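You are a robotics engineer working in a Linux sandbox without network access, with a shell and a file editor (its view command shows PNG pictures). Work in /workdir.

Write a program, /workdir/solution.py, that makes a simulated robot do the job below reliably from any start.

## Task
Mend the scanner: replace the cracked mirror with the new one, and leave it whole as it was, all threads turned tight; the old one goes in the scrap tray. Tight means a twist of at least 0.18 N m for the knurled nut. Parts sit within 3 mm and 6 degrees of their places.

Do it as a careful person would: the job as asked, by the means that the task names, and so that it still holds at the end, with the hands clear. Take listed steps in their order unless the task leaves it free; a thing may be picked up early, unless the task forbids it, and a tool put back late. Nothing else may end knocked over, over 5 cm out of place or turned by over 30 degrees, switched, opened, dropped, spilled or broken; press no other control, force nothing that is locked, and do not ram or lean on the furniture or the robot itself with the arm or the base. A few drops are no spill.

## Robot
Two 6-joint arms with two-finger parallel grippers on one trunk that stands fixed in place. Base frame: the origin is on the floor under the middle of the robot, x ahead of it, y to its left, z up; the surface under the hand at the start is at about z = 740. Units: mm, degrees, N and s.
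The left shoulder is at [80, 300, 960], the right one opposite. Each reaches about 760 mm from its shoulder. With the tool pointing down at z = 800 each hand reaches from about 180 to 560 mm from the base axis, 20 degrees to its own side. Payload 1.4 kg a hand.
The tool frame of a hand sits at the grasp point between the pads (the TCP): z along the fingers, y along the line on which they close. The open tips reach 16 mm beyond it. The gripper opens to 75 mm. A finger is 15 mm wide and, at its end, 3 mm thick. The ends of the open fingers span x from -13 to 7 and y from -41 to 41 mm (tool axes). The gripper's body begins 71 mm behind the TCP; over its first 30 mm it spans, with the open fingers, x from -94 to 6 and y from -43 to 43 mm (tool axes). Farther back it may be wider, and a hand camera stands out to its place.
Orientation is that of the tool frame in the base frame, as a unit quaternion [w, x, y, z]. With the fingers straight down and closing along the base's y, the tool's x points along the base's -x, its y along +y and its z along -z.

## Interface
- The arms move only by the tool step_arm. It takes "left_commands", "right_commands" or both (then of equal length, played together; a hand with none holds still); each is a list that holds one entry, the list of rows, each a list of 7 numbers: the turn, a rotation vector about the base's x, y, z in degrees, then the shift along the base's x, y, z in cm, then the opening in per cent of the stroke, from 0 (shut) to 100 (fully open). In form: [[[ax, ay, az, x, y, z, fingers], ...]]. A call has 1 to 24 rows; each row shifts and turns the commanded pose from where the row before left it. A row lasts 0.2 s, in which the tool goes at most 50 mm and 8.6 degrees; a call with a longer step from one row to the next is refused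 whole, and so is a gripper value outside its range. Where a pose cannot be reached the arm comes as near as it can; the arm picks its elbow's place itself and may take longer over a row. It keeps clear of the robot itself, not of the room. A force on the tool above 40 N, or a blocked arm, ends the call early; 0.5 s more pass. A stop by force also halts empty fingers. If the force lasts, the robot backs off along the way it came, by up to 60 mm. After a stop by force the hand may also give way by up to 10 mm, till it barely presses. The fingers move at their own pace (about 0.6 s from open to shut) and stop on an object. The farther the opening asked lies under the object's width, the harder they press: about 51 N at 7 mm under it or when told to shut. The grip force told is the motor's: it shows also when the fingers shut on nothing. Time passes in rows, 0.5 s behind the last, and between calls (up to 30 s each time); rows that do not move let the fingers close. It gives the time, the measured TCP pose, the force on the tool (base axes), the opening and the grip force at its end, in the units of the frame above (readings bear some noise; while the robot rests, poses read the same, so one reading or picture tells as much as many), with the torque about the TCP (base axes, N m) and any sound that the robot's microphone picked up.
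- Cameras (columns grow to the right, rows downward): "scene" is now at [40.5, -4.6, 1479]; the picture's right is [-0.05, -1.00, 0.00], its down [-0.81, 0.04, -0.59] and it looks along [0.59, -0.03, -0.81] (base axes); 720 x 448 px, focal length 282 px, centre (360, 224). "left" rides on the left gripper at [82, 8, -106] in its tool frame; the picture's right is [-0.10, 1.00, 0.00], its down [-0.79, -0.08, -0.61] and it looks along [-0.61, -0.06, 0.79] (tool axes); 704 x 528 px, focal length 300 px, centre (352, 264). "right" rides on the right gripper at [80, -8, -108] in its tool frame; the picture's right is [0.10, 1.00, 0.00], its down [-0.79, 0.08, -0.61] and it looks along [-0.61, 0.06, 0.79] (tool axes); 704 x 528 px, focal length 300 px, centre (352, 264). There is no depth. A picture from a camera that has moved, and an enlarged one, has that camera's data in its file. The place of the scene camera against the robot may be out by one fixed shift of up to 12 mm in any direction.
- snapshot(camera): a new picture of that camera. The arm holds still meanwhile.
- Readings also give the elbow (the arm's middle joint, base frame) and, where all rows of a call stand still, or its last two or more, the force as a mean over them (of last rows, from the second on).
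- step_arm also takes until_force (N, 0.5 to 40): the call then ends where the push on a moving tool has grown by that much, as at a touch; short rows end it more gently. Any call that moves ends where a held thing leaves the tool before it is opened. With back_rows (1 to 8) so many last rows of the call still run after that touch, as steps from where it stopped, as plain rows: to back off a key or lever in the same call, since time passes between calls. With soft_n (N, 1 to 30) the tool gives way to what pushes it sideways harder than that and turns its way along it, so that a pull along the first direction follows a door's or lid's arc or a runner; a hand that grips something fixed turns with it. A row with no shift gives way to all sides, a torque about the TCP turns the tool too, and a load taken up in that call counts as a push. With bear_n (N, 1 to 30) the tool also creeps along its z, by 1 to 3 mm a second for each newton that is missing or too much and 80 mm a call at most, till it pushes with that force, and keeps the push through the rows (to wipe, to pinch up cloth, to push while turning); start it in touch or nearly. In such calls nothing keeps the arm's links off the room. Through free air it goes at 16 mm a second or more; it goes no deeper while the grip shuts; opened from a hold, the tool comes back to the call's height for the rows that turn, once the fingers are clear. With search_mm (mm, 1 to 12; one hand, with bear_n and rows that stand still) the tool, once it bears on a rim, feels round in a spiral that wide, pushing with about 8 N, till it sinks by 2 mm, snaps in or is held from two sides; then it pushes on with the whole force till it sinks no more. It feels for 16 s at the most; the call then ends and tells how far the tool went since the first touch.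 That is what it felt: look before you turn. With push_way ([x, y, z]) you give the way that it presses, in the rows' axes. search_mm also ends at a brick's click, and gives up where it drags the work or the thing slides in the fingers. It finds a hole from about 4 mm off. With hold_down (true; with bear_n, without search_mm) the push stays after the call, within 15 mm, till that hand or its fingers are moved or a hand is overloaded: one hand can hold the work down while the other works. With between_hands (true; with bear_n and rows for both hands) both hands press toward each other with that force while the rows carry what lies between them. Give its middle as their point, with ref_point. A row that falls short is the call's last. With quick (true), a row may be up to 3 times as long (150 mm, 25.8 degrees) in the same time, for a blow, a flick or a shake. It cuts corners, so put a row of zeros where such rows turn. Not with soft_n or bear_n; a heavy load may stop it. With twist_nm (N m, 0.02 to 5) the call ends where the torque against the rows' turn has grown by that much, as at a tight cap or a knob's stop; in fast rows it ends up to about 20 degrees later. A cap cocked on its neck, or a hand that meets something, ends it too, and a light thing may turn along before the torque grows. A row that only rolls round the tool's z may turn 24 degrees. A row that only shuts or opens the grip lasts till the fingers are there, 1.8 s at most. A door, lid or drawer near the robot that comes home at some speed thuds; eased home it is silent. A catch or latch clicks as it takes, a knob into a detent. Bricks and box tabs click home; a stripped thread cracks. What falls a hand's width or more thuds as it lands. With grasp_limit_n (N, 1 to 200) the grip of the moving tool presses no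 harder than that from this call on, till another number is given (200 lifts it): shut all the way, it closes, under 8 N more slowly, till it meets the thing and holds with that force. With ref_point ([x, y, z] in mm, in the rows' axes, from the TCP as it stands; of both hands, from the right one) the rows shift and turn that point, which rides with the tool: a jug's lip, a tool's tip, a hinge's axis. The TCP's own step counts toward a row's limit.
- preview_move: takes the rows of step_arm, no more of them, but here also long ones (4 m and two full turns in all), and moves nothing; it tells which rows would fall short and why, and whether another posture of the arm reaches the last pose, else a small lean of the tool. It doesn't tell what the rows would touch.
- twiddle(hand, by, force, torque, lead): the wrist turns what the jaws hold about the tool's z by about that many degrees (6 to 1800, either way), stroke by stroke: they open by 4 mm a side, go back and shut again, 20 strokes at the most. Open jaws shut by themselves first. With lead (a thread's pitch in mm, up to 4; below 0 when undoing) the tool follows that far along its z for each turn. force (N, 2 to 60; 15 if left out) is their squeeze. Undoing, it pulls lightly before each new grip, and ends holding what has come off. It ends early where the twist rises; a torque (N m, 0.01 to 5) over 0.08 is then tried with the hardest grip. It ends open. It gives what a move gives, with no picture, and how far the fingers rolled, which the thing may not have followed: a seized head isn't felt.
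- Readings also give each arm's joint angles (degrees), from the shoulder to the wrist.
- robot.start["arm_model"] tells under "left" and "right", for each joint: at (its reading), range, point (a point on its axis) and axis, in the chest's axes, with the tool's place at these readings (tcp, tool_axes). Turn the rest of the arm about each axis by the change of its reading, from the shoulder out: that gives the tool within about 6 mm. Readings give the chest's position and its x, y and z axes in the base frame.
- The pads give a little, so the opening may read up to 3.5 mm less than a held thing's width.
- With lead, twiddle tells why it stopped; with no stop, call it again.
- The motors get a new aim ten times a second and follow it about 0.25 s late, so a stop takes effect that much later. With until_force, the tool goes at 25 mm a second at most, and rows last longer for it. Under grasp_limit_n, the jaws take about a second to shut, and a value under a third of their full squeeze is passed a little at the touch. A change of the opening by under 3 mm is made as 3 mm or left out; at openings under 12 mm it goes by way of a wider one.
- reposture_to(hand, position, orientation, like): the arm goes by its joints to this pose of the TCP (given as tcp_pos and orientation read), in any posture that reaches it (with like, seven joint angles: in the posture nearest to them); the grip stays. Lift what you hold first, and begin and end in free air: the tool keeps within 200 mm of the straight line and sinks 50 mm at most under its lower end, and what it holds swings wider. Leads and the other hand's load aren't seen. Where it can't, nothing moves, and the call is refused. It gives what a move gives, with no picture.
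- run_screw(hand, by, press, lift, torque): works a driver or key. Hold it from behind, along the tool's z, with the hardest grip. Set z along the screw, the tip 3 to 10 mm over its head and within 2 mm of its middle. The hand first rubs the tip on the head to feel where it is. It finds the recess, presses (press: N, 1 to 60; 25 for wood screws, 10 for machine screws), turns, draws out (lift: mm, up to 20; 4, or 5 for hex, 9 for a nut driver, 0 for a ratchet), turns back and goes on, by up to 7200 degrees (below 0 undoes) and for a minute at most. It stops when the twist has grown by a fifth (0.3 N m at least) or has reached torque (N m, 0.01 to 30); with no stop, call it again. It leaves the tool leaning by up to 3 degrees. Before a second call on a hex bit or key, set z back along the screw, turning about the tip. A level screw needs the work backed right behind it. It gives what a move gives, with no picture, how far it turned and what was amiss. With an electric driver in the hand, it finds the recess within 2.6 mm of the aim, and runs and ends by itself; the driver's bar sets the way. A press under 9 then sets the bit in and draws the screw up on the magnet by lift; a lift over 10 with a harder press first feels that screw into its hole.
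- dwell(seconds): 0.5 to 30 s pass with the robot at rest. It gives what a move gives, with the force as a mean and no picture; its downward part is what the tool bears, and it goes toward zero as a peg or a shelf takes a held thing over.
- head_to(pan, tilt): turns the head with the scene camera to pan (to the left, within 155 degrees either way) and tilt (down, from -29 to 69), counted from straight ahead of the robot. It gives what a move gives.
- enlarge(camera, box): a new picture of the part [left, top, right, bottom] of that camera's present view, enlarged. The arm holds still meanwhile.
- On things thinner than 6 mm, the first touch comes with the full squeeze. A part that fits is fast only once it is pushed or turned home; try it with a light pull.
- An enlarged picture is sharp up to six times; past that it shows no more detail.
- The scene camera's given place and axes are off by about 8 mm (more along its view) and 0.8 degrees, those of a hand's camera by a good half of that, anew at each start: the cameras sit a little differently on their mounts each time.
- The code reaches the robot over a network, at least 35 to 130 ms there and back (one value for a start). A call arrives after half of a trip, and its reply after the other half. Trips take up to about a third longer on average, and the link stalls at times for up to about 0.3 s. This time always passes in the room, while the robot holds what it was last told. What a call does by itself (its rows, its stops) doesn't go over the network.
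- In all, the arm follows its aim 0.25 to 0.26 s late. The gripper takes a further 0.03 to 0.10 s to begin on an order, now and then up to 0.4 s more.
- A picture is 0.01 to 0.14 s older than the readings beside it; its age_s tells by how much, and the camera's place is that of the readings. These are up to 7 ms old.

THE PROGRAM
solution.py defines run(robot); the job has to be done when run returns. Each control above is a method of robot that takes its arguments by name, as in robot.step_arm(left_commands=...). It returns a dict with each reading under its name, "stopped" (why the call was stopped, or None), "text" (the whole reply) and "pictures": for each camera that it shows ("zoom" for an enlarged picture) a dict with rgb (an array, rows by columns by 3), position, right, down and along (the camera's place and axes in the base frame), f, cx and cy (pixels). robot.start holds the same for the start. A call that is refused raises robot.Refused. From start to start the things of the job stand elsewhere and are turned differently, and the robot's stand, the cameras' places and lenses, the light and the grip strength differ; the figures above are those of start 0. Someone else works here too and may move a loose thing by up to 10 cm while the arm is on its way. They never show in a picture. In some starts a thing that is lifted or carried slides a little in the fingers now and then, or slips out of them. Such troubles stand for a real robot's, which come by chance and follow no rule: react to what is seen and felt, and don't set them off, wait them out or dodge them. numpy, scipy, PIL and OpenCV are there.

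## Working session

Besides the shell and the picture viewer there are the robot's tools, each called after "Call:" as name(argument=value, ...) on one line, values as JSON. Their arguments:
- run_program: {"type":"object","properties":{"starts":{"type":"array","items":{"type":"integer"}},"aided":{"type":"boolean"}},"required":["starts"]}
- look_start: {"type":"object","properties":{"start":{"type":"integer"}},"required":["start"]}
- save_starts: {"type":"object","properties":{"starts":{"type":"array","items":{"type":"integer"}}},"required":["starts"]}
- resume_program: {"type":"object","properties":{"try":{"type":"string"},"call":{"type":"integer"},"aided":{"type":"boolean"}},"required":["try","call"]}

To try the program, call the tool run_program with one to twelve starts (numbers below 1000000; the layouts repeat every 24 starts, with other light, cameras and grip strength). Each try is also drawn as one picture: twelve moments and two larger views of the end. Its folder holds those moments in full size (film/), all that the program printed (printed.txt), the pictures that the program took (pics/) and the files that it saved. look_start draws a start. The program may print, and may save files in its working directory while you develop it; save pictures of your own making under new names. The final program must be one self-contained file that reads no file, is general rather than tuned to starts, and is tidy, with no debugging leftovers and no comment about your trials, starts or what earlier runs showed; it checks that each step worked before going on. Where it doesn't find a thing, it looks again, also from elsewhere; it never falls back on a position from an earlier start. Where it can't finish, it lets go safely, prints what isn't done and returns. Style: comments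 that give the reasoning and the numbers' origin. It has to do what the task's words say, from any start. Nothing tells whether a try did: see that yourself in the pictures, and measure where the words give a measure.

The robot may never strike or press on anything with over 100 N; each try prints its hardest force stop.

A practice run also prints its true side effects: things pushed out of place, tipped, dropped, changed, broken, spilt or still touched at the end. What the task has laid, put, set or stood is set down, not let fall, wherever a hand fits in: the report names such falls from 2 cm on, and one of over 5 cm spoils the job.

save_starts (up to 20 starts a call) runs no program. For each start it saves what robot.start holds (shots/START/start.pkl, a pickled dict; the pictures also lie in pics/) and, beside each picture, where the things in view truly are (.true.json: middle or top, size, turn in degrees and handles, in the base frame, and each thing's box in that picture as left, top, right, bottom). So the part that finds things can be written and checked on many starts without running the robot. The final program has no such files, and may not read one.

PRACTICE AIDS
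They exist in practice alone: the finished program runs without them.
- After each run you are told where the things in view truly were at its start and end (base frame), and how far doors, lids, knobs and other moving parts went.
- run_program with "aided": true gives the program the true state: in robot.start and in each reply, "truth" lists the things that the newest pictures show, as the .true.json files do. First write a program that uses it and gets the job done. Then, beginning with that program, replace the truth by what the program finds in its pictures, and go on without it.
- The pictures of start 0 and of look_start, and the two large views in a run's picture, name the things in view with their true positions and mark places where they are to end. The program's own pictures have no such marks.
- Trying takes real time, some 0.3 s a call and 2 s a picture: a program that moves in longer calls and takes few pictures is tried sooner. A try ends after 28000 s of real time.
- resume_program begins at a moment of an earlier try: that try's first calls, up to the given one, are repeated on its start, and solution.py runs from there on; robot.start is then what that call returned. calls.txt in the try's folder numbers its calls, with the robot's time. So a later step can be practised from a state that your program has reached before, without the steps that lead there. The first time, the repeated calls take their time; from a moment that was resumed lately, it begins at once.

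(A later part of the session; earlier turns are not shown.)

Call:
run_program(starts=[24,25,26,27,28,29,30,31,32,34,35], aided=true)

```text
start 24: the program ran to its end; ended at 1140 s after 709 calls; force stops 0; side effects: none; picture: runs/019_start24/film.png
truly, at the start (base frame, mm): scanner body middle [504.0, -289.0, 800.0], turned -83.0 degrees; mirror middle [650.0, -280.0, 764.0], turned 129.0 degrees; light shield middle [504.0, -289.0, 795.0], turned -83.0 degrees; scanner window middle [504.0, -289.0, 812.0], turned -83.0 degrees; laser head middle [504.0, -289.0, 854.0], turned -83.0 degrees; knurled nut middle [498.0, -238.0, 854.0], turned -83.0 degrees; knurled nut middle [511.0, -341.0, 854.0], turned -83.0 degrees; cracked mirror middle [504.0, -289.0, 810.0], turned -83.0 degrees; scan scrap top [562.0, -98.0, 744.0], turned -106.0 degrees; scrap tray middle [562.0, -98.0, 755.0], turned -106.0 degrees
truly, at the end (base frame, mm): scanner body middle [504.0, -289.0, 800.0], turned -83.0 degrees; light shield middle [503.0, -290.0, 795.0], turned -84.0 degrees; scanner window middle [503.0, -289.0, 812.0], turned -78.0 degrees; laser head middle [503.0, -290.0, 854.0], turned -83.0 degrees; knurled nut middle [497.0, -238.0, 854.0], turned -30.0 degrees; knurled nut middle [510.0, -341.0, 854.0], turned -27.0 degrees; cracked mirror middle [567.0, -96.0, 768.0], turned -85.0 degrees; scan scrap top [562.0, -98.0, 744.0], turned -106.0 degrees
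A nut is tight: the twist read 0.38 N m.
A nut is tight: the twist read 0.35 N m.
calls 709 t 1139.5

start 25: the program ran to its end; ended at 1092 s after 667 calls; force stops 0; side effects: none; picture: runs/019_start25/film.png
truly, at the start (base frame, mm): scanner body middle [495.0, -231.0, 800.0], turned -82.0 degrees; mirror middle [653.0, -197.0, 764.0], turned -175.0 degrees; light shield middle [495.0, -231.0, 795.0], turned -82.0 degrees; scanner window middle [495.0, -231.0, 812.0], turned -82.0 degrees; laser head middle [495.0, -231.0, 854.0], turned -82.0 degrees; knurled nut middle [487.0, -179.0, 854.0], turned -82.0 degrees; knurled nut middle [502.0, -282.0, 854.0], turned -82.0 degrees; cracked mirror middle [495.0, -231.0, 810.0], turned -82.0 degrees; scan scrap top [526.0, -19.0, 744.0], turned 65.0 degrees; scrap tray middle [526.0, -19.0, 755.0], turned 65.0 degrees
truly, at the end (base frame, mm): scanner body middle [494.0, -231.0, 800.0], turned -82.0 degrees; mirror middle [494.0, -231.0, 810.0], turned -82.0 degrees; light shield middle [493.0, -231.0, 795.0], turned -76.0 degrees; scanner window middle [494.0, -231.0, 812.0], turned -94.0 degrees; laser head middle [494.0, -231.0, 854.0], turned -82.0 degrees; knurled nut middle [487.0, -179.0, 854.0], turned -35.0 degrees; knurled nut middle [501.0, -282.0, 854.0], turned -52.0 degrees; cracked mirror middle [531.0, -15.0, 768.0], turned -67.0 degrees; scan scrap top [526.0, -19.0, 744.0], turned 65.0 degrees
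A nut is tight: the twist read 0.41 N m.
A nut is tight: the twist read 0.39 N m.
calls 667 t 1092.1

start 26: the program ran to its end; ended at 1072 s after 673 calls; force stops 0; side effects: none; picture: runs/019_start26/film.png
truly, at the start (base frame, mm): scanner body middle [450.0, -145.0, 800.0], turned -102.0 degrees; mirror middle [603.0, -217.0, 764.0], turned 120.0 degrees; light shield middle [450.0, -145.0, 795.0], turned -102.0 degrees; scanner window middle [450.0, -145.0, 812.0], turned -102.0 degrees; laser head middle [450.0, -145.0, 854.0], turned -102.0 degrees; knurled nut middle [461.0, -94.0, 854.0], turned -102.0 degrees; knurled nut middle [439.0, -196.0, 854.0], turned -102.0 degrees; cracked mirror middle [450.0, -145.0, 810.0], turned -102.0 degrees; scan scrap top [499.0, 53.0, 744.0], turned -57.0 degrees; scrap tray middle [499.0, 53.0, 755.0], turned -57.0 degrees
truly, at the end (base frame, mm): scanner body middle [450.0, -145.0, 800.0], turned -102.0 degrees; light shield middle [450.0, -144.0, 795.0], turned -99.0 degrees; scanner window middle [451.0, -145.0, 812.0], turned -94.0 degrees; laser head middle [450.0, -145.0, 854.0], turned -102.0 degrees; knurled nut middle [461.0, -94.0, 854.0], turned -48.0 degrees; knurled nut middle [439.0, -196.0, 854.0], turned -66.0 degrees; cracked mirror middle [502.0, 57.0, 768.0], turned -47.0 degrees; scan scrap top [499.0, 53.0, 744.0], turned -57.0 degrees
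A nut is tight: the twist read 0.38 N m.
A nut is tight: the twist read 0.37 N m.
calls 673 t 1072.4

start 27: the program ran to its end; ended at 1315 s after 795 calls; force stops 0; side effects: none; picture: runs/019_start27/film.png
truly, at the start (base frame, mm): scanner body middle [537.0, -282.0, 800.0], turned -125.0 degrees; mirror middle [576.0, -426.0, 764.0], turned 16.0 degrees; light shield middle [537.0, -282.0, 795.0], turned -125.0 degrees; scanner window middle [537.0, -282.0, 812.0], turned -125.0 degrees; laser head middle [537.0, -282.0, 854.0], turned -125.0 degrees; knurled nut middle [566.0, -239.0, 854.0], turned -125.0 degrees; knurled nut middle [507.0, -325.0, 854.0], turned -125.0 degrees; cracked mirror middle [537.0, -282.0, 810.0], turned -125.0 degrees; scan scrap top [511.0, 47.0, 744.0], turned -86.0 degrees; scrap tray middle [511.0, 47.0, 755.0], turned -86.0 degrees
truly, at the end (base frame, mm): scanner body middle [537.0, -282.0, 800.0], turned -125.0 degrees; mirror middle [537.0, -282.0, 810.0], turned -125.0 degrees; light shield middle [537.0, -282.0, 795.0], turned -123.0 degrees; scanner window middle [537.0, -282.0, 812.0], turned -117.0 degrees; laser head middle [537.0, -282.0, 854.0], turned -125.0 degrees; knurled nut middle [566.0, -239.0, 854.0], turned -172.0 degrees; knurled nut middle [507.0, -325.0, 854.0], turned 164.0 degrees; cracked mirror middle [518.0, 52.0, 768.0], turned -35.0 degrees; scan scrap top [511.0, 47.0, 744.0], turned -86.0 degrees
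While trying to take the laser head off: the right hand was stopped: stopped in row 10 (right hand): the held thing left the tool; the commanded pose is now the measured one.
A nut is tight: the twist read 0.36 N m.
While trying to put a nut on: the nut has been moved.
A nut is tight: the twist read 0.39 N m.
calls 795 t 1314.9

start 28: the program ran to its end; ended at 1304 s after 781 calls; force stops 2, the hardest at 40 N; side effects: none; picture: runs/019_start28/film.png
truly, at the start (base frame, mm): scanner body middle [461.0, -65.0, 800.0], turned -95.0 degrees; mirror middle [575.0, -60.0, 764.0], turned -149.0 degrees; light shield middle [461.0, -65.0, 795.0], turned -95.0 degrees; scanner window middle [461.0, -65.0, 812.0], turned -95.0 degrees; laser head middle [461.0, -65.0, 854.0], turned -95.0 degrees; knurled nut middle [465.0, -14.0, 854.0], turned -95.0 degrees; knurled nut middle [456.0, -117.0, 854.0], turned -95.0 degrees; cracked mirror middle [461.0, -65.0, 810.0], turned -95.0 degrees; scan scrap top [552.0, 259.0, 744.0], turned -91.0 degrees; scrap tray middle [552.0, 259.0, 755.0], turned -91.0 degrees
truly, at the end (base frame, mm): scanner body middle [460.0, -65.0, 800.0], turned -94.0 degrees; mirror middle [460.0, -65.0, 810.0], turned -94.0 degrees; light shield middle [459.0, -65.0, 795.0], turned -79.0 degrees; scanner window middle [460.0, -65.0, 812.0], turned -83.0 degrees; laser head middle [460.0, -65.0, 854.0], turned -95.0 degrees; knurled nut middle [464.0, -13.0, 854.0], turned -131.0 degrees; knurled nut middle [456.0, -117.0, 854.0], turned -45.0 degrees; cracked mirror middle [554.0, 258.0, 768.0], turned -70.0 degrees; scan scrap top [552.0, 259.0, 744.0], turned -91.0 degrees
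While trying to put the cracked mirror in the scrap tray: the cracked mirror has been moved.
A nut is tight: the twist read 0.38 N m.
While trying to turn the nut tight: the scanner isn't seen.
A nut is tight: the twist read 0.41 N m.
calls 781 t 1304.2

start 29: the program ran to its end; ended at 496 s after 288 calls; force stops 0; side effects: none; picture: runs/019_start29/film.png
truly, at the start (base frame, mm): scanner body middle [487.0, 30.0, 800.0], turned -178.0 degrees; mirror middle [520.0, -178.0, 764.0], turned 131.0 degrees; light shield middle [487.0, 30.0, 795.0], turned -178.0 degrees; scanner window middle [487.0, 30.0, 812.0], turned -178.0 degrees; laser head middle [487.0, 30.0, 854.0], turned -178.0 degrees; knurled nut middle [539.0, 32.0, 854.0], turned -178.0 degrees; knurled nut middle [435.0, 29.0, 854.0], turned -178.0 degrees; cracked mirror middle [487.0, 30.0, 810.0], turned -178.0 degrees; scan scrap top [607.0, 251.0, 744.0], turned -64.0 degrees; scrap tray middle [607.0, 251.0, 755.0], turned -64.0 degrees
truly, at the end (base frame, mm): scanner body middle [467.0, 24.0, 800.0], turned -135.0 degrees; mirror middle [520.0, -178.0, 764.0], turned 131.0 degrees; light shield middle [466.0, 25.0, 795.0], turned -136.0 degrees; scanner window middle [467.0, 24.0, 812.0], turned -136.0 degrees; laser head middle [467.0, 24.0, 854.0], turned -136.0 degrees; knurled nut middle [504.0, 61.0, 860.0], turned 73.0 degrees; knurled nut middle [430.0, -12.0, 854.0], turned -137.0 degrees; cracked mirror middle [467.0, 24.0, 810.0], turned -136.0 degrees; scan scrap top [607.0, 251.0, 744.0], turned -64.0 degrees
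While trying to undo a nut: the scanner isn't seen.
While trying to undo a nut: the scanner isn't seen.
While trying to undo a nut: the scanner isn't seen.
While trying to undo a nut: the left hand was stopped: out of reach.
While trying to undo a nut: the left hand was stopped: out of reach.
While trying to undo a nut: the left hand was stopped: out of reach.
Not done: undo a nut; take the nut off; undo a nut; take the nut off; take the laser head off; take the window off; take the light shield off; see which way the mirror faces; put the cracked mirror in the scrap tray; fit the new mirror; fit the light shield; fit the window; fit the laser head; put a nut on; turn the nut tight; put a nut on; turn the nut tight.
calls 288 t 496.0

start 30: the program ran to its end; ended at 1189 s after 681 calls; force stops 0; side effects: none; picture: runs/019_start30/film.png
truly, at the start (base frame, mm): scanner body middle [464.0, -395.0, 800.0], turned -168.0 degrees; mirror middle [430.0, -524.0, 764.0], turned 161.0 degrees; light shield middle [464.0, -395.0, 795.0], turned -168.0 degrees; scanner window middle [464.0, -395.0, 812.0], turned -168.0 degrees; laser head middle [464.0, -395.0, 854.0], turned -168.0 degrees; knurled nut middle [514.0, -385.0, 854.0], turned -168.0 degrees; knurled nut middle [413.0, -406.0, 854.0], turned -168.0 degrees; cracked mirror middle [464.0, -395.0, 810.0], turned -168.0 degrees; scan scrap top [429.0, -161.0, 744.0], turned -65.0 degrees
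truly, at the end (base frame, mm): scanner body middle [463.0, -396.0, 800.0], turned -169.0 degrees; mirror middle [464.0, -396.0, 810.0], turned -169.0 degrees; light shield middle [464.0, -396.0, 795.0], turned -162.0 degrees; scanner window middle [464.0, -395.0, 812.0], turned -164.0 degrees; laser head middle [463.0, -396.0, 854.0], turned -168.0 degrees; knurled nut middle [514.0, -386.0, 854.0], turned -27.0 degrees; knurled nut middle [412.0, -406.0, 854.0], turned 106.0 degrees; cracked mirror middle [429.0, -160.0, 768.0], turned -156.0 degrees; scan scrap top [429.0, -161.0, 744.0], turned -65.0 degrees
A nut is tight: the twist read 0.38 N m.
A nut is tight: the twist read 0.43 N m.
calls 681 t 1189.3

start 31: the program ran to its end; ended at 1131 s after 715 calls; force stops 0; side effects: none; picture: runs/019_start31/film.png
truly, at the start (base frame, mm): scanner body middle [488.0, -70.0, 800.0], turned -22.0 degrees; mirror middle [474.0, -222.0, 764.0], turned -27.0 degrees; light shield middle [488.0, -70.0, 795.0], turned -22.0 degrees; scanner window middle [488.0, -70.0, 812.0], turned -22.0 degrees; laser head middle [488.0, -70.0, 854.0], turned -22.0 degrees; knurled nut middle [440.0, -50.0, 854.0], turned -22.0 degrees; knurled nut middle [536.0, -89.0, 854.0], turned -22.0 degrees; cracked mirror middle [488.0, -70.0, 810.0], turned -22.0 degrees; scan scrap top [538.0, 96.0, 744.0], turned -81.0 degrees; scrap tray middle [538.0, 96.0, 755.0], turned -81.0 degrees
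truly, at the end (base frame, mm): scanner body middle [488.0, -69.0, 800.0], turned -23.0 degrees; mirror middle [488.0, -69.0, 810.0], turned -23.0 degrees; light shield middle [489.0, -69.0, 795.0], turned -24.0 degrees; laser head middle [488.0, -70.0, 854.0], turned -23.0 degrees; knurled nut middle [440.0, -49.0, 854.0], turned 32.0 degrees; knurled nut middle [536.0, -90.0, 854.0], turned -66.0 degrees; cracked mirror middle [548.0, 103.0, 768.0], turned -49.0 degrees; scan scrap top [539.0, 96.0, 744.0], turned -81.0 degrees
A nut is tight: the twist read 0.36 N m.
A nut is tight: the twist read 0.38 N m.
calls 715 t 1130.6

start 32: the program ran to its end; ended at 1158 s after 715 calls; force stops 0; side effects: none; picture: runs/019_start32/film.png
truly, at the start (base frame, mm): scanner body middle [467.0, -108.0, 800.0], turned -25.0 degrees; mirror middle [439.0, -379.0, 764.0], turned -60.0 degrees; light shield middle [467.0, -108.0, 795.0], turned -25.0 degrees; scanner window middle [467.0, -108.0, 812.0], turned -25.0 degrees; laser head middle [467.0, -108.0, 854.0], turned -25.0 degrees; knurled nut middle [420.0, -86.0, 854.0], turned -25.0 degrees; knurled nut middle [514.0, -130.0, 854.0], turned -25.0 degrees; cracked mirror middle [467.0, -108.0, 810.0], turned -25.0 degrees; scan scrap top [427.0, 132.0, 744.0], turned -120.0 degrees; scrap tray middle [427.0, 132.0, 755.0], turned -120.0 degrees
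truly, at the end (base frame, mm): scanner body middle [466.0, -109.0, 800.0], turned -25.0 degrees; mirror middle [466.0, -109.0, 810.0], turned -21.0 degrees; light shield middle [466.0, -110.0, 795.0], turned -20.0 degrees; scanner window middle [467.0, -110.0, 812.0], turned -10.0 degrees; laser head middle [467.0, -109.0, 854.0], turned -25.0 degrees; knurled nut middle [419.0, -87.0, 854.0], turned 5.0 degrees; knurled nut middle [513.0, -131.0, 854.0], turned -56.0 degrees; cracked mirror middle [431.0, 138.0, 768.0], turned -19.0 degrees; scan scrap top [427.0, 132.0, 744.0], turned -120.0 degrees
A nut is tight: the twist read 0.36 N m.
A nut is tight: the twist read 0.39 N m.
calls 715 t 1158.4

start 34: the program ran to its end; ended at 1113 s after 698 calls; force stops 0; side effects: none; picture: runs/019_start34/film.png
truly, at the start (base frame, mm): scanner body middle [377.0, -111.0, 800.0], turned -137.0 degrees; mirror middle [583.0, -148.0, 764.0], turned -54.0 degrees; light shield middle [377.0, -111.0, 795.0], turned -137.0 degrees; scanner window middle [377.0, -111.0, 812.0], turned -137.0 degrees; laser head middle [377.0, -111.0, 854.0], turned -137.0 degrees; knurled nut middle [415.0, -75.0, 854.0], turned -137.0 degrees; knurled nut middle [339.0, -146.0, 854.0], turned -137.0 degrees; cracked mirror middle [377.0, -111.0, 810.0], turned -137.0 degrees; scan scrap top [458.0, 92.0, 744.0], turned 104.0 degrees; scrap tray middle [458.0, 92.0, 755.0], turned 104.0 degrees
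truly, at the end (base frame, mm): scanner body middle [378.0, -111.0, 800.0], turned -138.0 degrees; mirror middle [377.0, -111.0, 810.0], turned -137.0 degrees; light shield middle [377.0, -111.0, 795.0], turned -136.0 degrees; scanner window middle [377.0, -111.0, 812.0], turned -134.0 degrees; laser head middle [377.0, -111.0, 854.0], turned -138.0 degrees; knurled nut middle [416.0, -76.0, 854.0], turned 159.0 degrees; knurled nut middle [339.0, -146.0, 854.0], turned -91.0 degrees; cracked mirror middle [456.0, 89.0, 768.0], turned 166.0 degrees; scan scrap top [458.0, 91.0, 744.0], turned 104.0 degrees
While trying to take the light shield off: the right hand was stopped: stopped in row 4 (right hand): the held thing left the tool; the commanded pose is now the measured one.
A nut is tight: the twist read 0.39 N m.
A nut is tight: the twist read 0.40 N m.
calls 698 t 1112.7

start 35: the program ran to its end; ended at 1082 s after 664 calls; force stops 0; side effects: none; picture: runs/019_start35/film.png
truly, at the start (base frame, mm): scanner body middle [506.0, -284.0, 800.0], turned -119.0 degrees; mirror middle [342.0, -141.0, 764.0], turned -120.0 degrees; light shield middle [506.0, -284.0, 795.0], turned -119.0 degrees; scanner window middle [506.0, -284.0, 812.0], turned -119.0 degrees; laser head middle [506.0, -284.0, 854.0], turned -119.0 degrees; knurled nut middle [531.0, -238.0, 854.0], turned -119.0 degrees; knurled nut middle [480.0, -329.0, 854.0], turned -119.0 degrees; cracked mirror middle [506.0, -284.0, 810.0], turned -119.0 degrees; scan scrap top [516.0, 6.0, 744.0], turned 2.0 degrees; scrap tray middle [516.0, 6.0, 755.0], turned 2.0 degrees
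truly, at the end (base frame, mm): scanner body middle [506.0, -284.0, 800.0], turned -119.0 degrees; mirror middle [506.0, -284.0, 810.0], turned -119.0 degrees; light shield middle [506.0, -284.0, 795.0], turned -110.0 degrees; scanner window middle [506.0, -284.0, 812.0], turned -128.0 degrees; laser head middle [506.0, -284.0, 854.0], turned -118.0 degrees; knurled nut middle [531.0, -238.0, 854.0], turned -76.0 degrees; knurled nut middle [481.0, -329.0, 854.0], turned -159.0 degrees; cracked mirror middle [518.0, 9.0, 768.0], turned -38.0 degrees; scan scrap top [516.0, 6.0, 744.0], turned 2.0 degrees
A nut is tight: the twist read 0.34 N m.
A nut is tight: the twist read 0.40 N m.
calls 664 t 1082.2
```

```bash
cd /workdir; git init -q 2>/dev/null; printf 'runs\nshots\npics\nstart0\n__pycache__\n*.pkl\n' > .gitignore; git add -A >/dev/null 2>&1; git -c user.name=r -c user.email=r@r commit -qm "first batch 10/11" 2>&1 | tail -1; cp -r src /tmp/src_019
awk '/=== step 1/,0' runs/019_start29/trace.txt | cut -c1-170 | head -90
```

```text
bash: line 79: git: command not found
=== step 1 undo a nut call 25 t 52.2
> unscrew nut call 25 t 52.2
 > reach_nut nut True call 25 t 52.2
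  > employ left call 25 t 52.2
      fit#14 reach 8 n 77 share 0.95 [ 1.8  4.6 -0.2 -0.4 -0.2 -0.1] 0.1s
  < sight_body left  = True [520.3  38.    1.6]
      fit#15 reach 8 n 87 share 0.97 [-3.7  2.7 -5.8  0.2  0.9 -0.3] 0.1s
  < sight_body left  = True [512.3  41.6   0.8]
 < reach_nut nut True  = (left 35 -77.0 13.0) 
 < swing left nut 35 13.0 19.1 16  = (True 89.4) F[-9.2  3.3  5.7] Tz -0.10 w 25.4
 < swing left nut 35 -77.0 38.6 23  = (True 88.6) F[-5.8 -0.5  2.6] Tz 0.10 w 38.3
      fit#16 reach 8 n 205 share 0.92 [ 6.1 -2.6  3.  -0.3 -0.5  0.3] 0.1s
 < sight_body left  = True [517.9  39.9   1.2]
      fit#17 reach 3 n 53 share 0.71 [-0.8  1.1  1.5  0.  -0.1  0. ] 0.2s
 < sight_seated left nut (0.3 0.3 3 0.3 0.3 0.1) {'lifts': (-3, 0, 3)} = [51.2 1.1 61.8 y0] 
 < swing left nut 35 13.0 22.1 16  = (True 88.7) F[-6.3  2.6  2.7] Tz -0.21 w 25.7
 < swing left nut 35 -77.0 38.6 23  = (True 87.0) F[0.2 0.8 6.7] Tz 0.04 w 38.6
 < swing left nut 35 13.0 22.1 16  = (True 89.5) F[-11.9   8.3   6.4] Tz -0.04 w 25.4
 < swing left nut 35 -77.0 38.6 23  = (True 89.3) F[-4.   0.1 -1. ] Tz 0.03 w 38.6
 < swing left nut 35 13.0 22.1 16  = (True 89.2) F[-3.5  2.5  0.7] Tz -0.09 w 25.7
 < swing left nut 35 -77.0 38.6 23  = (True 88.6) F[-5.7  1.4 -0.1] Tz 0.06 w 38.6
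      fit#18 reach 8 n 113 share 0.52 [-5.1  7.9 -0.3  0.5 -1.2  0.3] 0.1s
      fit#19 reach 110 n 145 share 0.95 [-3.5  1.2 -2.3  0.2  0.5  0.3] 5.4s
      fit#20 reach 8 n 209 share 0.93 [ 5.2 -3.1  4.3 -0.2 -0.4 -0.4] 0.1s
 < sight_body left  = True [519.8  38.3   1.2]
      fit#21 reach 3 n 57 share 0.79 [ 0.5 -2.1  0.1 -0.2  0.1 -0. ] 0.1s
 < sight_seated left nut (0.3 0.3 3 0.3 0.3 0.1) {'lifts': (-3, 0, 3)} = [52.5 -2.1 61.1 y-0] 
 < swing left nut 35 13.0 22.1 16  = (True 89.4) F[-10.    8.   -0.4] Tz -0.06 w 25.4
 < swing left nut 35 -77.0 38.6 23  = (True 88.7) F[-8.3  2.2 -0.2] Tz 0.06 w 38.6
 < swing left nut 35 13.0 22.1 16  = (True 89.7) F[-9.7  7.   0.2] Tz -0.15 w 25.4
 < swing left nut 35 -77.0 38.6 23  = (True 88.9) F[-7.6  2.  -1.7] Tz 0.06 w 38.6
 < swing left nut 35 13.0 22.1 16  = (True 89.5) F[-11.4   8.2  -0.1] Tz -0.11 w 25.4
 < swing left nut 35 -77.0 38.6 23  = (True 88.8) F[ 8.5 -3.   1.3] Tz 0.03 w 38.6
      fit#22 reach 8 n 66 share 0.30 [-3.   4.   2.6  1.8 -0.5 -0.5] 0.1s
      fit#23 reach 110 n 147 share 0.98 [-7.1  3.8 -6.4  0.4  1.   0.6] 5.1s
      fit#24 reach 8 n 210 share 0.93 [ 7.2 -5.5  4.6 -0.2 -0.1 -0.8] 0.1s
 < sight_body left  = True [520.3  38.2   1.7]
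      fit#25 reach 3 n 52 share 0.70 [-0.2 -0.6  0.4 -0.1 -0.1  0. ] 0.1s
 < sight_seated left nut (0.3 0.3 3 0.3 0.3 0.1) {'lifts': (-3, 0, 3)} = [51.8 -0.6 62.2 y0] 
 < swing left nut 35 13.0 22.1 16  = (True 90.0) F[-10.    5.9   0.8] Tz -0.07 w 25.4
 < swing left nut 35 -77.0 38.6 23  = (True 89.6) F[-4.7  1.7  0.2] Tz 0.05 w 38.6
 < swing left nut 35 13.0 22.1 16  = (True 89.8) F[-8.8  6.6  1.8] Tz -0.07 w 25.4
 < swing left nut 35 -77.0 38.6 23  = (True 89.4) F[ 9.3 -3.1  0.1] Tz 0.05 w 38.3
 < swing left nut 35 13.0 22.1 16  = (True 89.2) F[-6.7  6.6 -0.3] Tz -0.09 w 25.4
 < swing left nut 35 -77.0 38.6 23  = (True 88.3) F[-7.2  2.6  0.7] Tz 0.05 w 38.6
      fit#26 reach 8 n 62 share 0.28 [-4.9  8.9  1.9 -0.6 -1.8  1.2] 0.1s
      fit#27 reach 110 n 142 share 0.97 [-8.3  4.  -7.2  0.5  1.2  0.2] 5.1s
      fit#28 reach 8 n 208 share 0.93 [ 7.7 -6.   5.1 -0.2 -0.  -0.8] 0.1s
 < sight_body left  = True [520.2  38.    1.8]
      fit#29 reach 3 n 54 share 0.72 [-0.4  2.8  1.5  0.  -0.1  0. ] 0.1s
 < sight_seated left nut (0.3 0.3 3 0.3 0.3 0.1) {'lifts': (-3, 0, 3)} = [51.6 2.8 63.9 y0] 
 < swing left nut 35 13.0 22.1 16  = (True 89.3) F[-9.4  7.7  0. ] Tz -0.07 w 25.4
 < swing left nut 35 -77.0 38.6 23  = (True 89.2) F[-4.7  1.8  0. ] Tz 0.02 w 38.6
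 < swing left nut 35 13.0 22.1 16  = (True 89.9) F[-9.5  6.1  3.5] Tz -0.08 w 25.4
 < swing left nut 35 -77.0 38.6 23  = (True 89.0) F[ 6.5 -2.4  0.2] Tz 0.05 w 38.3
 < swing left nut 35 13.0 22.1 16  = (True 89.8) F[-7.4  5.9  1.7] Tz -0.06 w 25.4
 < swing left nut 35 -77.0 38.6 23  = (True 89.1) F[10.4 -3.6  0.8] Tz 0.05 w 38.3
      fit#30 reach 8 n 83 share 0.38 [-3.4  9.1  1.4 -0.3 -2.3  1.1] 0.1s
      fit#31 reach 110 n 146 share 0.95 [-4.8  2.4 -3.9  0.3  0.8  0.4] 5.1s
      fit#32 reach 8 n 211 share 0.94 [ 5.  -3.5  2.8 -0.1 -0.1 -0.6] 0.1s
 < sight_body left  = True [520.7  37.8   2.1]
      fit#33 reach 3 n 55 share 0.74 [-0.4  0.5  0.5  0.  -0.1  0. ] 0.1s
 < sight_seated left nut (0.3 0.3 3 0.3 0.3 0.1) {'lifts': (-3, 0, 3)} = [51.6 0.5 63.7 y0] 
 < swing left nut 35 13.0 22.1 16  = (True 90.0) F[-9.7  7.9 -0.2] Tz -0.10 w 25.4
 < swing left nut 35 -77.0 38.6 23  = (True 89.8) F[-4.4  1.6  0. ] Tz 0.07 w 38.6
 < swing left nut 35 13.0 22.1 16  = (True 89.5) F[-11.6   7.3   0.7] Tz -0.09 w 25.4
 < swing left nut 35 -77.0 38.6 23  = (True 89.1) F[-4.6  1.7 -2.3] Tz 0.05 w 38.6
 < swing left nut 35 13.0 22.1 16  = (True 89.8) F[ 5.7 -4.5  6.7] Tz 0.00 w 25.4
 < swing left nut 35 -77.0 38.6 23  = (True 89.4) F[ 0.3 -0.7  0.4] Tz 0.06 w 38.3
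      fit#34 reach 8 n 61 share 0.29 [-6.1 10.5  1.8 -3.6 -1.   2.8] 0.1s
      fit#35 reach 110 n 149 share 0.97 [-3.6  1.7 -2.8  0.2  0.5  0.3] 5.2s
      fit#36 reach 8 n 211 share 0.95 [ 3.5 -2.8  2.5 -0.1 -0.1 -0.4] 0.1s
 < sight_body left  = True [520.8  37.4   2.3]
      fit#37 reach 3 n 48 share 0.66 [ 0.  -0.6  0.2 -0.  -0.1 -0. ] 0.1s
 < sight_seated left nut (0.3 0.3 3 0.3 0.3 0.1) {'lifts': (-3, 0, 3)} = [52.0 -0.6 64.1 y-0] 
 < swing left nut 35 13.0 22.1 16  = (True 89.6) F[-10.6   8.4   0.2] Tz -0.10 w 25.4
 < swing left nut 35 -77.0 38.6 23  = (True 89.0) F[-0.8 -0.7 -0.4] Tz 0.03 w 38.6
 < swing left nut 35 13.0 22.1 16  = (True 89.7) F[-2.5  1.4  1.4] Tz 0.01 w 25.4
 < swing left nut 35 -77.0 38.6 23  = (True 89.2) F[ 7.4 -2.4  0.6] Tz 0.03 w 38.6
 < swing left nut 35 13.0 22.1 16  = (True 89.7) F[-9.   7.9  1.2] Tz -0.09 w 25.4
 < swing left nut 35 -77.0 38.6 23  = (True 89.7) F[ 5.9 -1.8  0.1] Tz 0.06 w 38.6
      fit#38 reach 8 n 60 share 0.28 [-3.4 10.4  2.2  0.4 -0.3  0.5] 0.1s
      fit#39 reach 110 n 146 share 0.96 [-6.7  2.5 -5.6  0.4  1.   0.2] 5.2s
      fit#40 reach 8 n 212 share 0.93 [ 6.7 -4.5  3.9 -0.2  0.  -0.7] 0.1s
 < sight_body left  = True [521.3  36.8   2.4]
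      fit#41 reach 3 n 57 share 0.78 [ 0.1 -1.6 -0.  -0.1  0.  -0. ] 0.1s
 < sight_seated left nut (0.3 0.3 3 0.3 0.3 0.1) {'lifts': (-3, 0, 3)} = [52.1 -1.6 64.7 y-0] 
 < swing left nut 35 13.0 22.1 16  = (True 89.9) F[-8.4  6.6  1.3] Tz -0.10 w 25.4
 < swing left nut 35 -77.0 38.6 23  = (True 89.4) F[ 8.2 -3.5  0.5] Tz 0.06 w 38.3
 < swing left nut 35 13.0 22.1 16  = (True 89.8) F[-8.   7.6  0.5] Tz -0.08 w 25.4
```

```bash
cd /workdir && wc -l src/*.py && ls runs | tail -20
```

```text
   99 src/10_geometry.py
   83 src/20_shapes.py
  192 src/30_vision.py
   65 src/35_table.py
  232 src/40_arm.py
  142 src/50_planning.py
  275 src/60_bench.py
  356 src/70_job.py
   19 src/90_run.py
 1463 total
014_start27
014_start28
014_start29
014_start33
014_start35
015_start33
016_start33
017_start33
018_start33
019_start24
019_start25
019_start26
019_start27
019_start28
019_start29
019_start30
019_start31
019_start32
019_start34
019_start35
```

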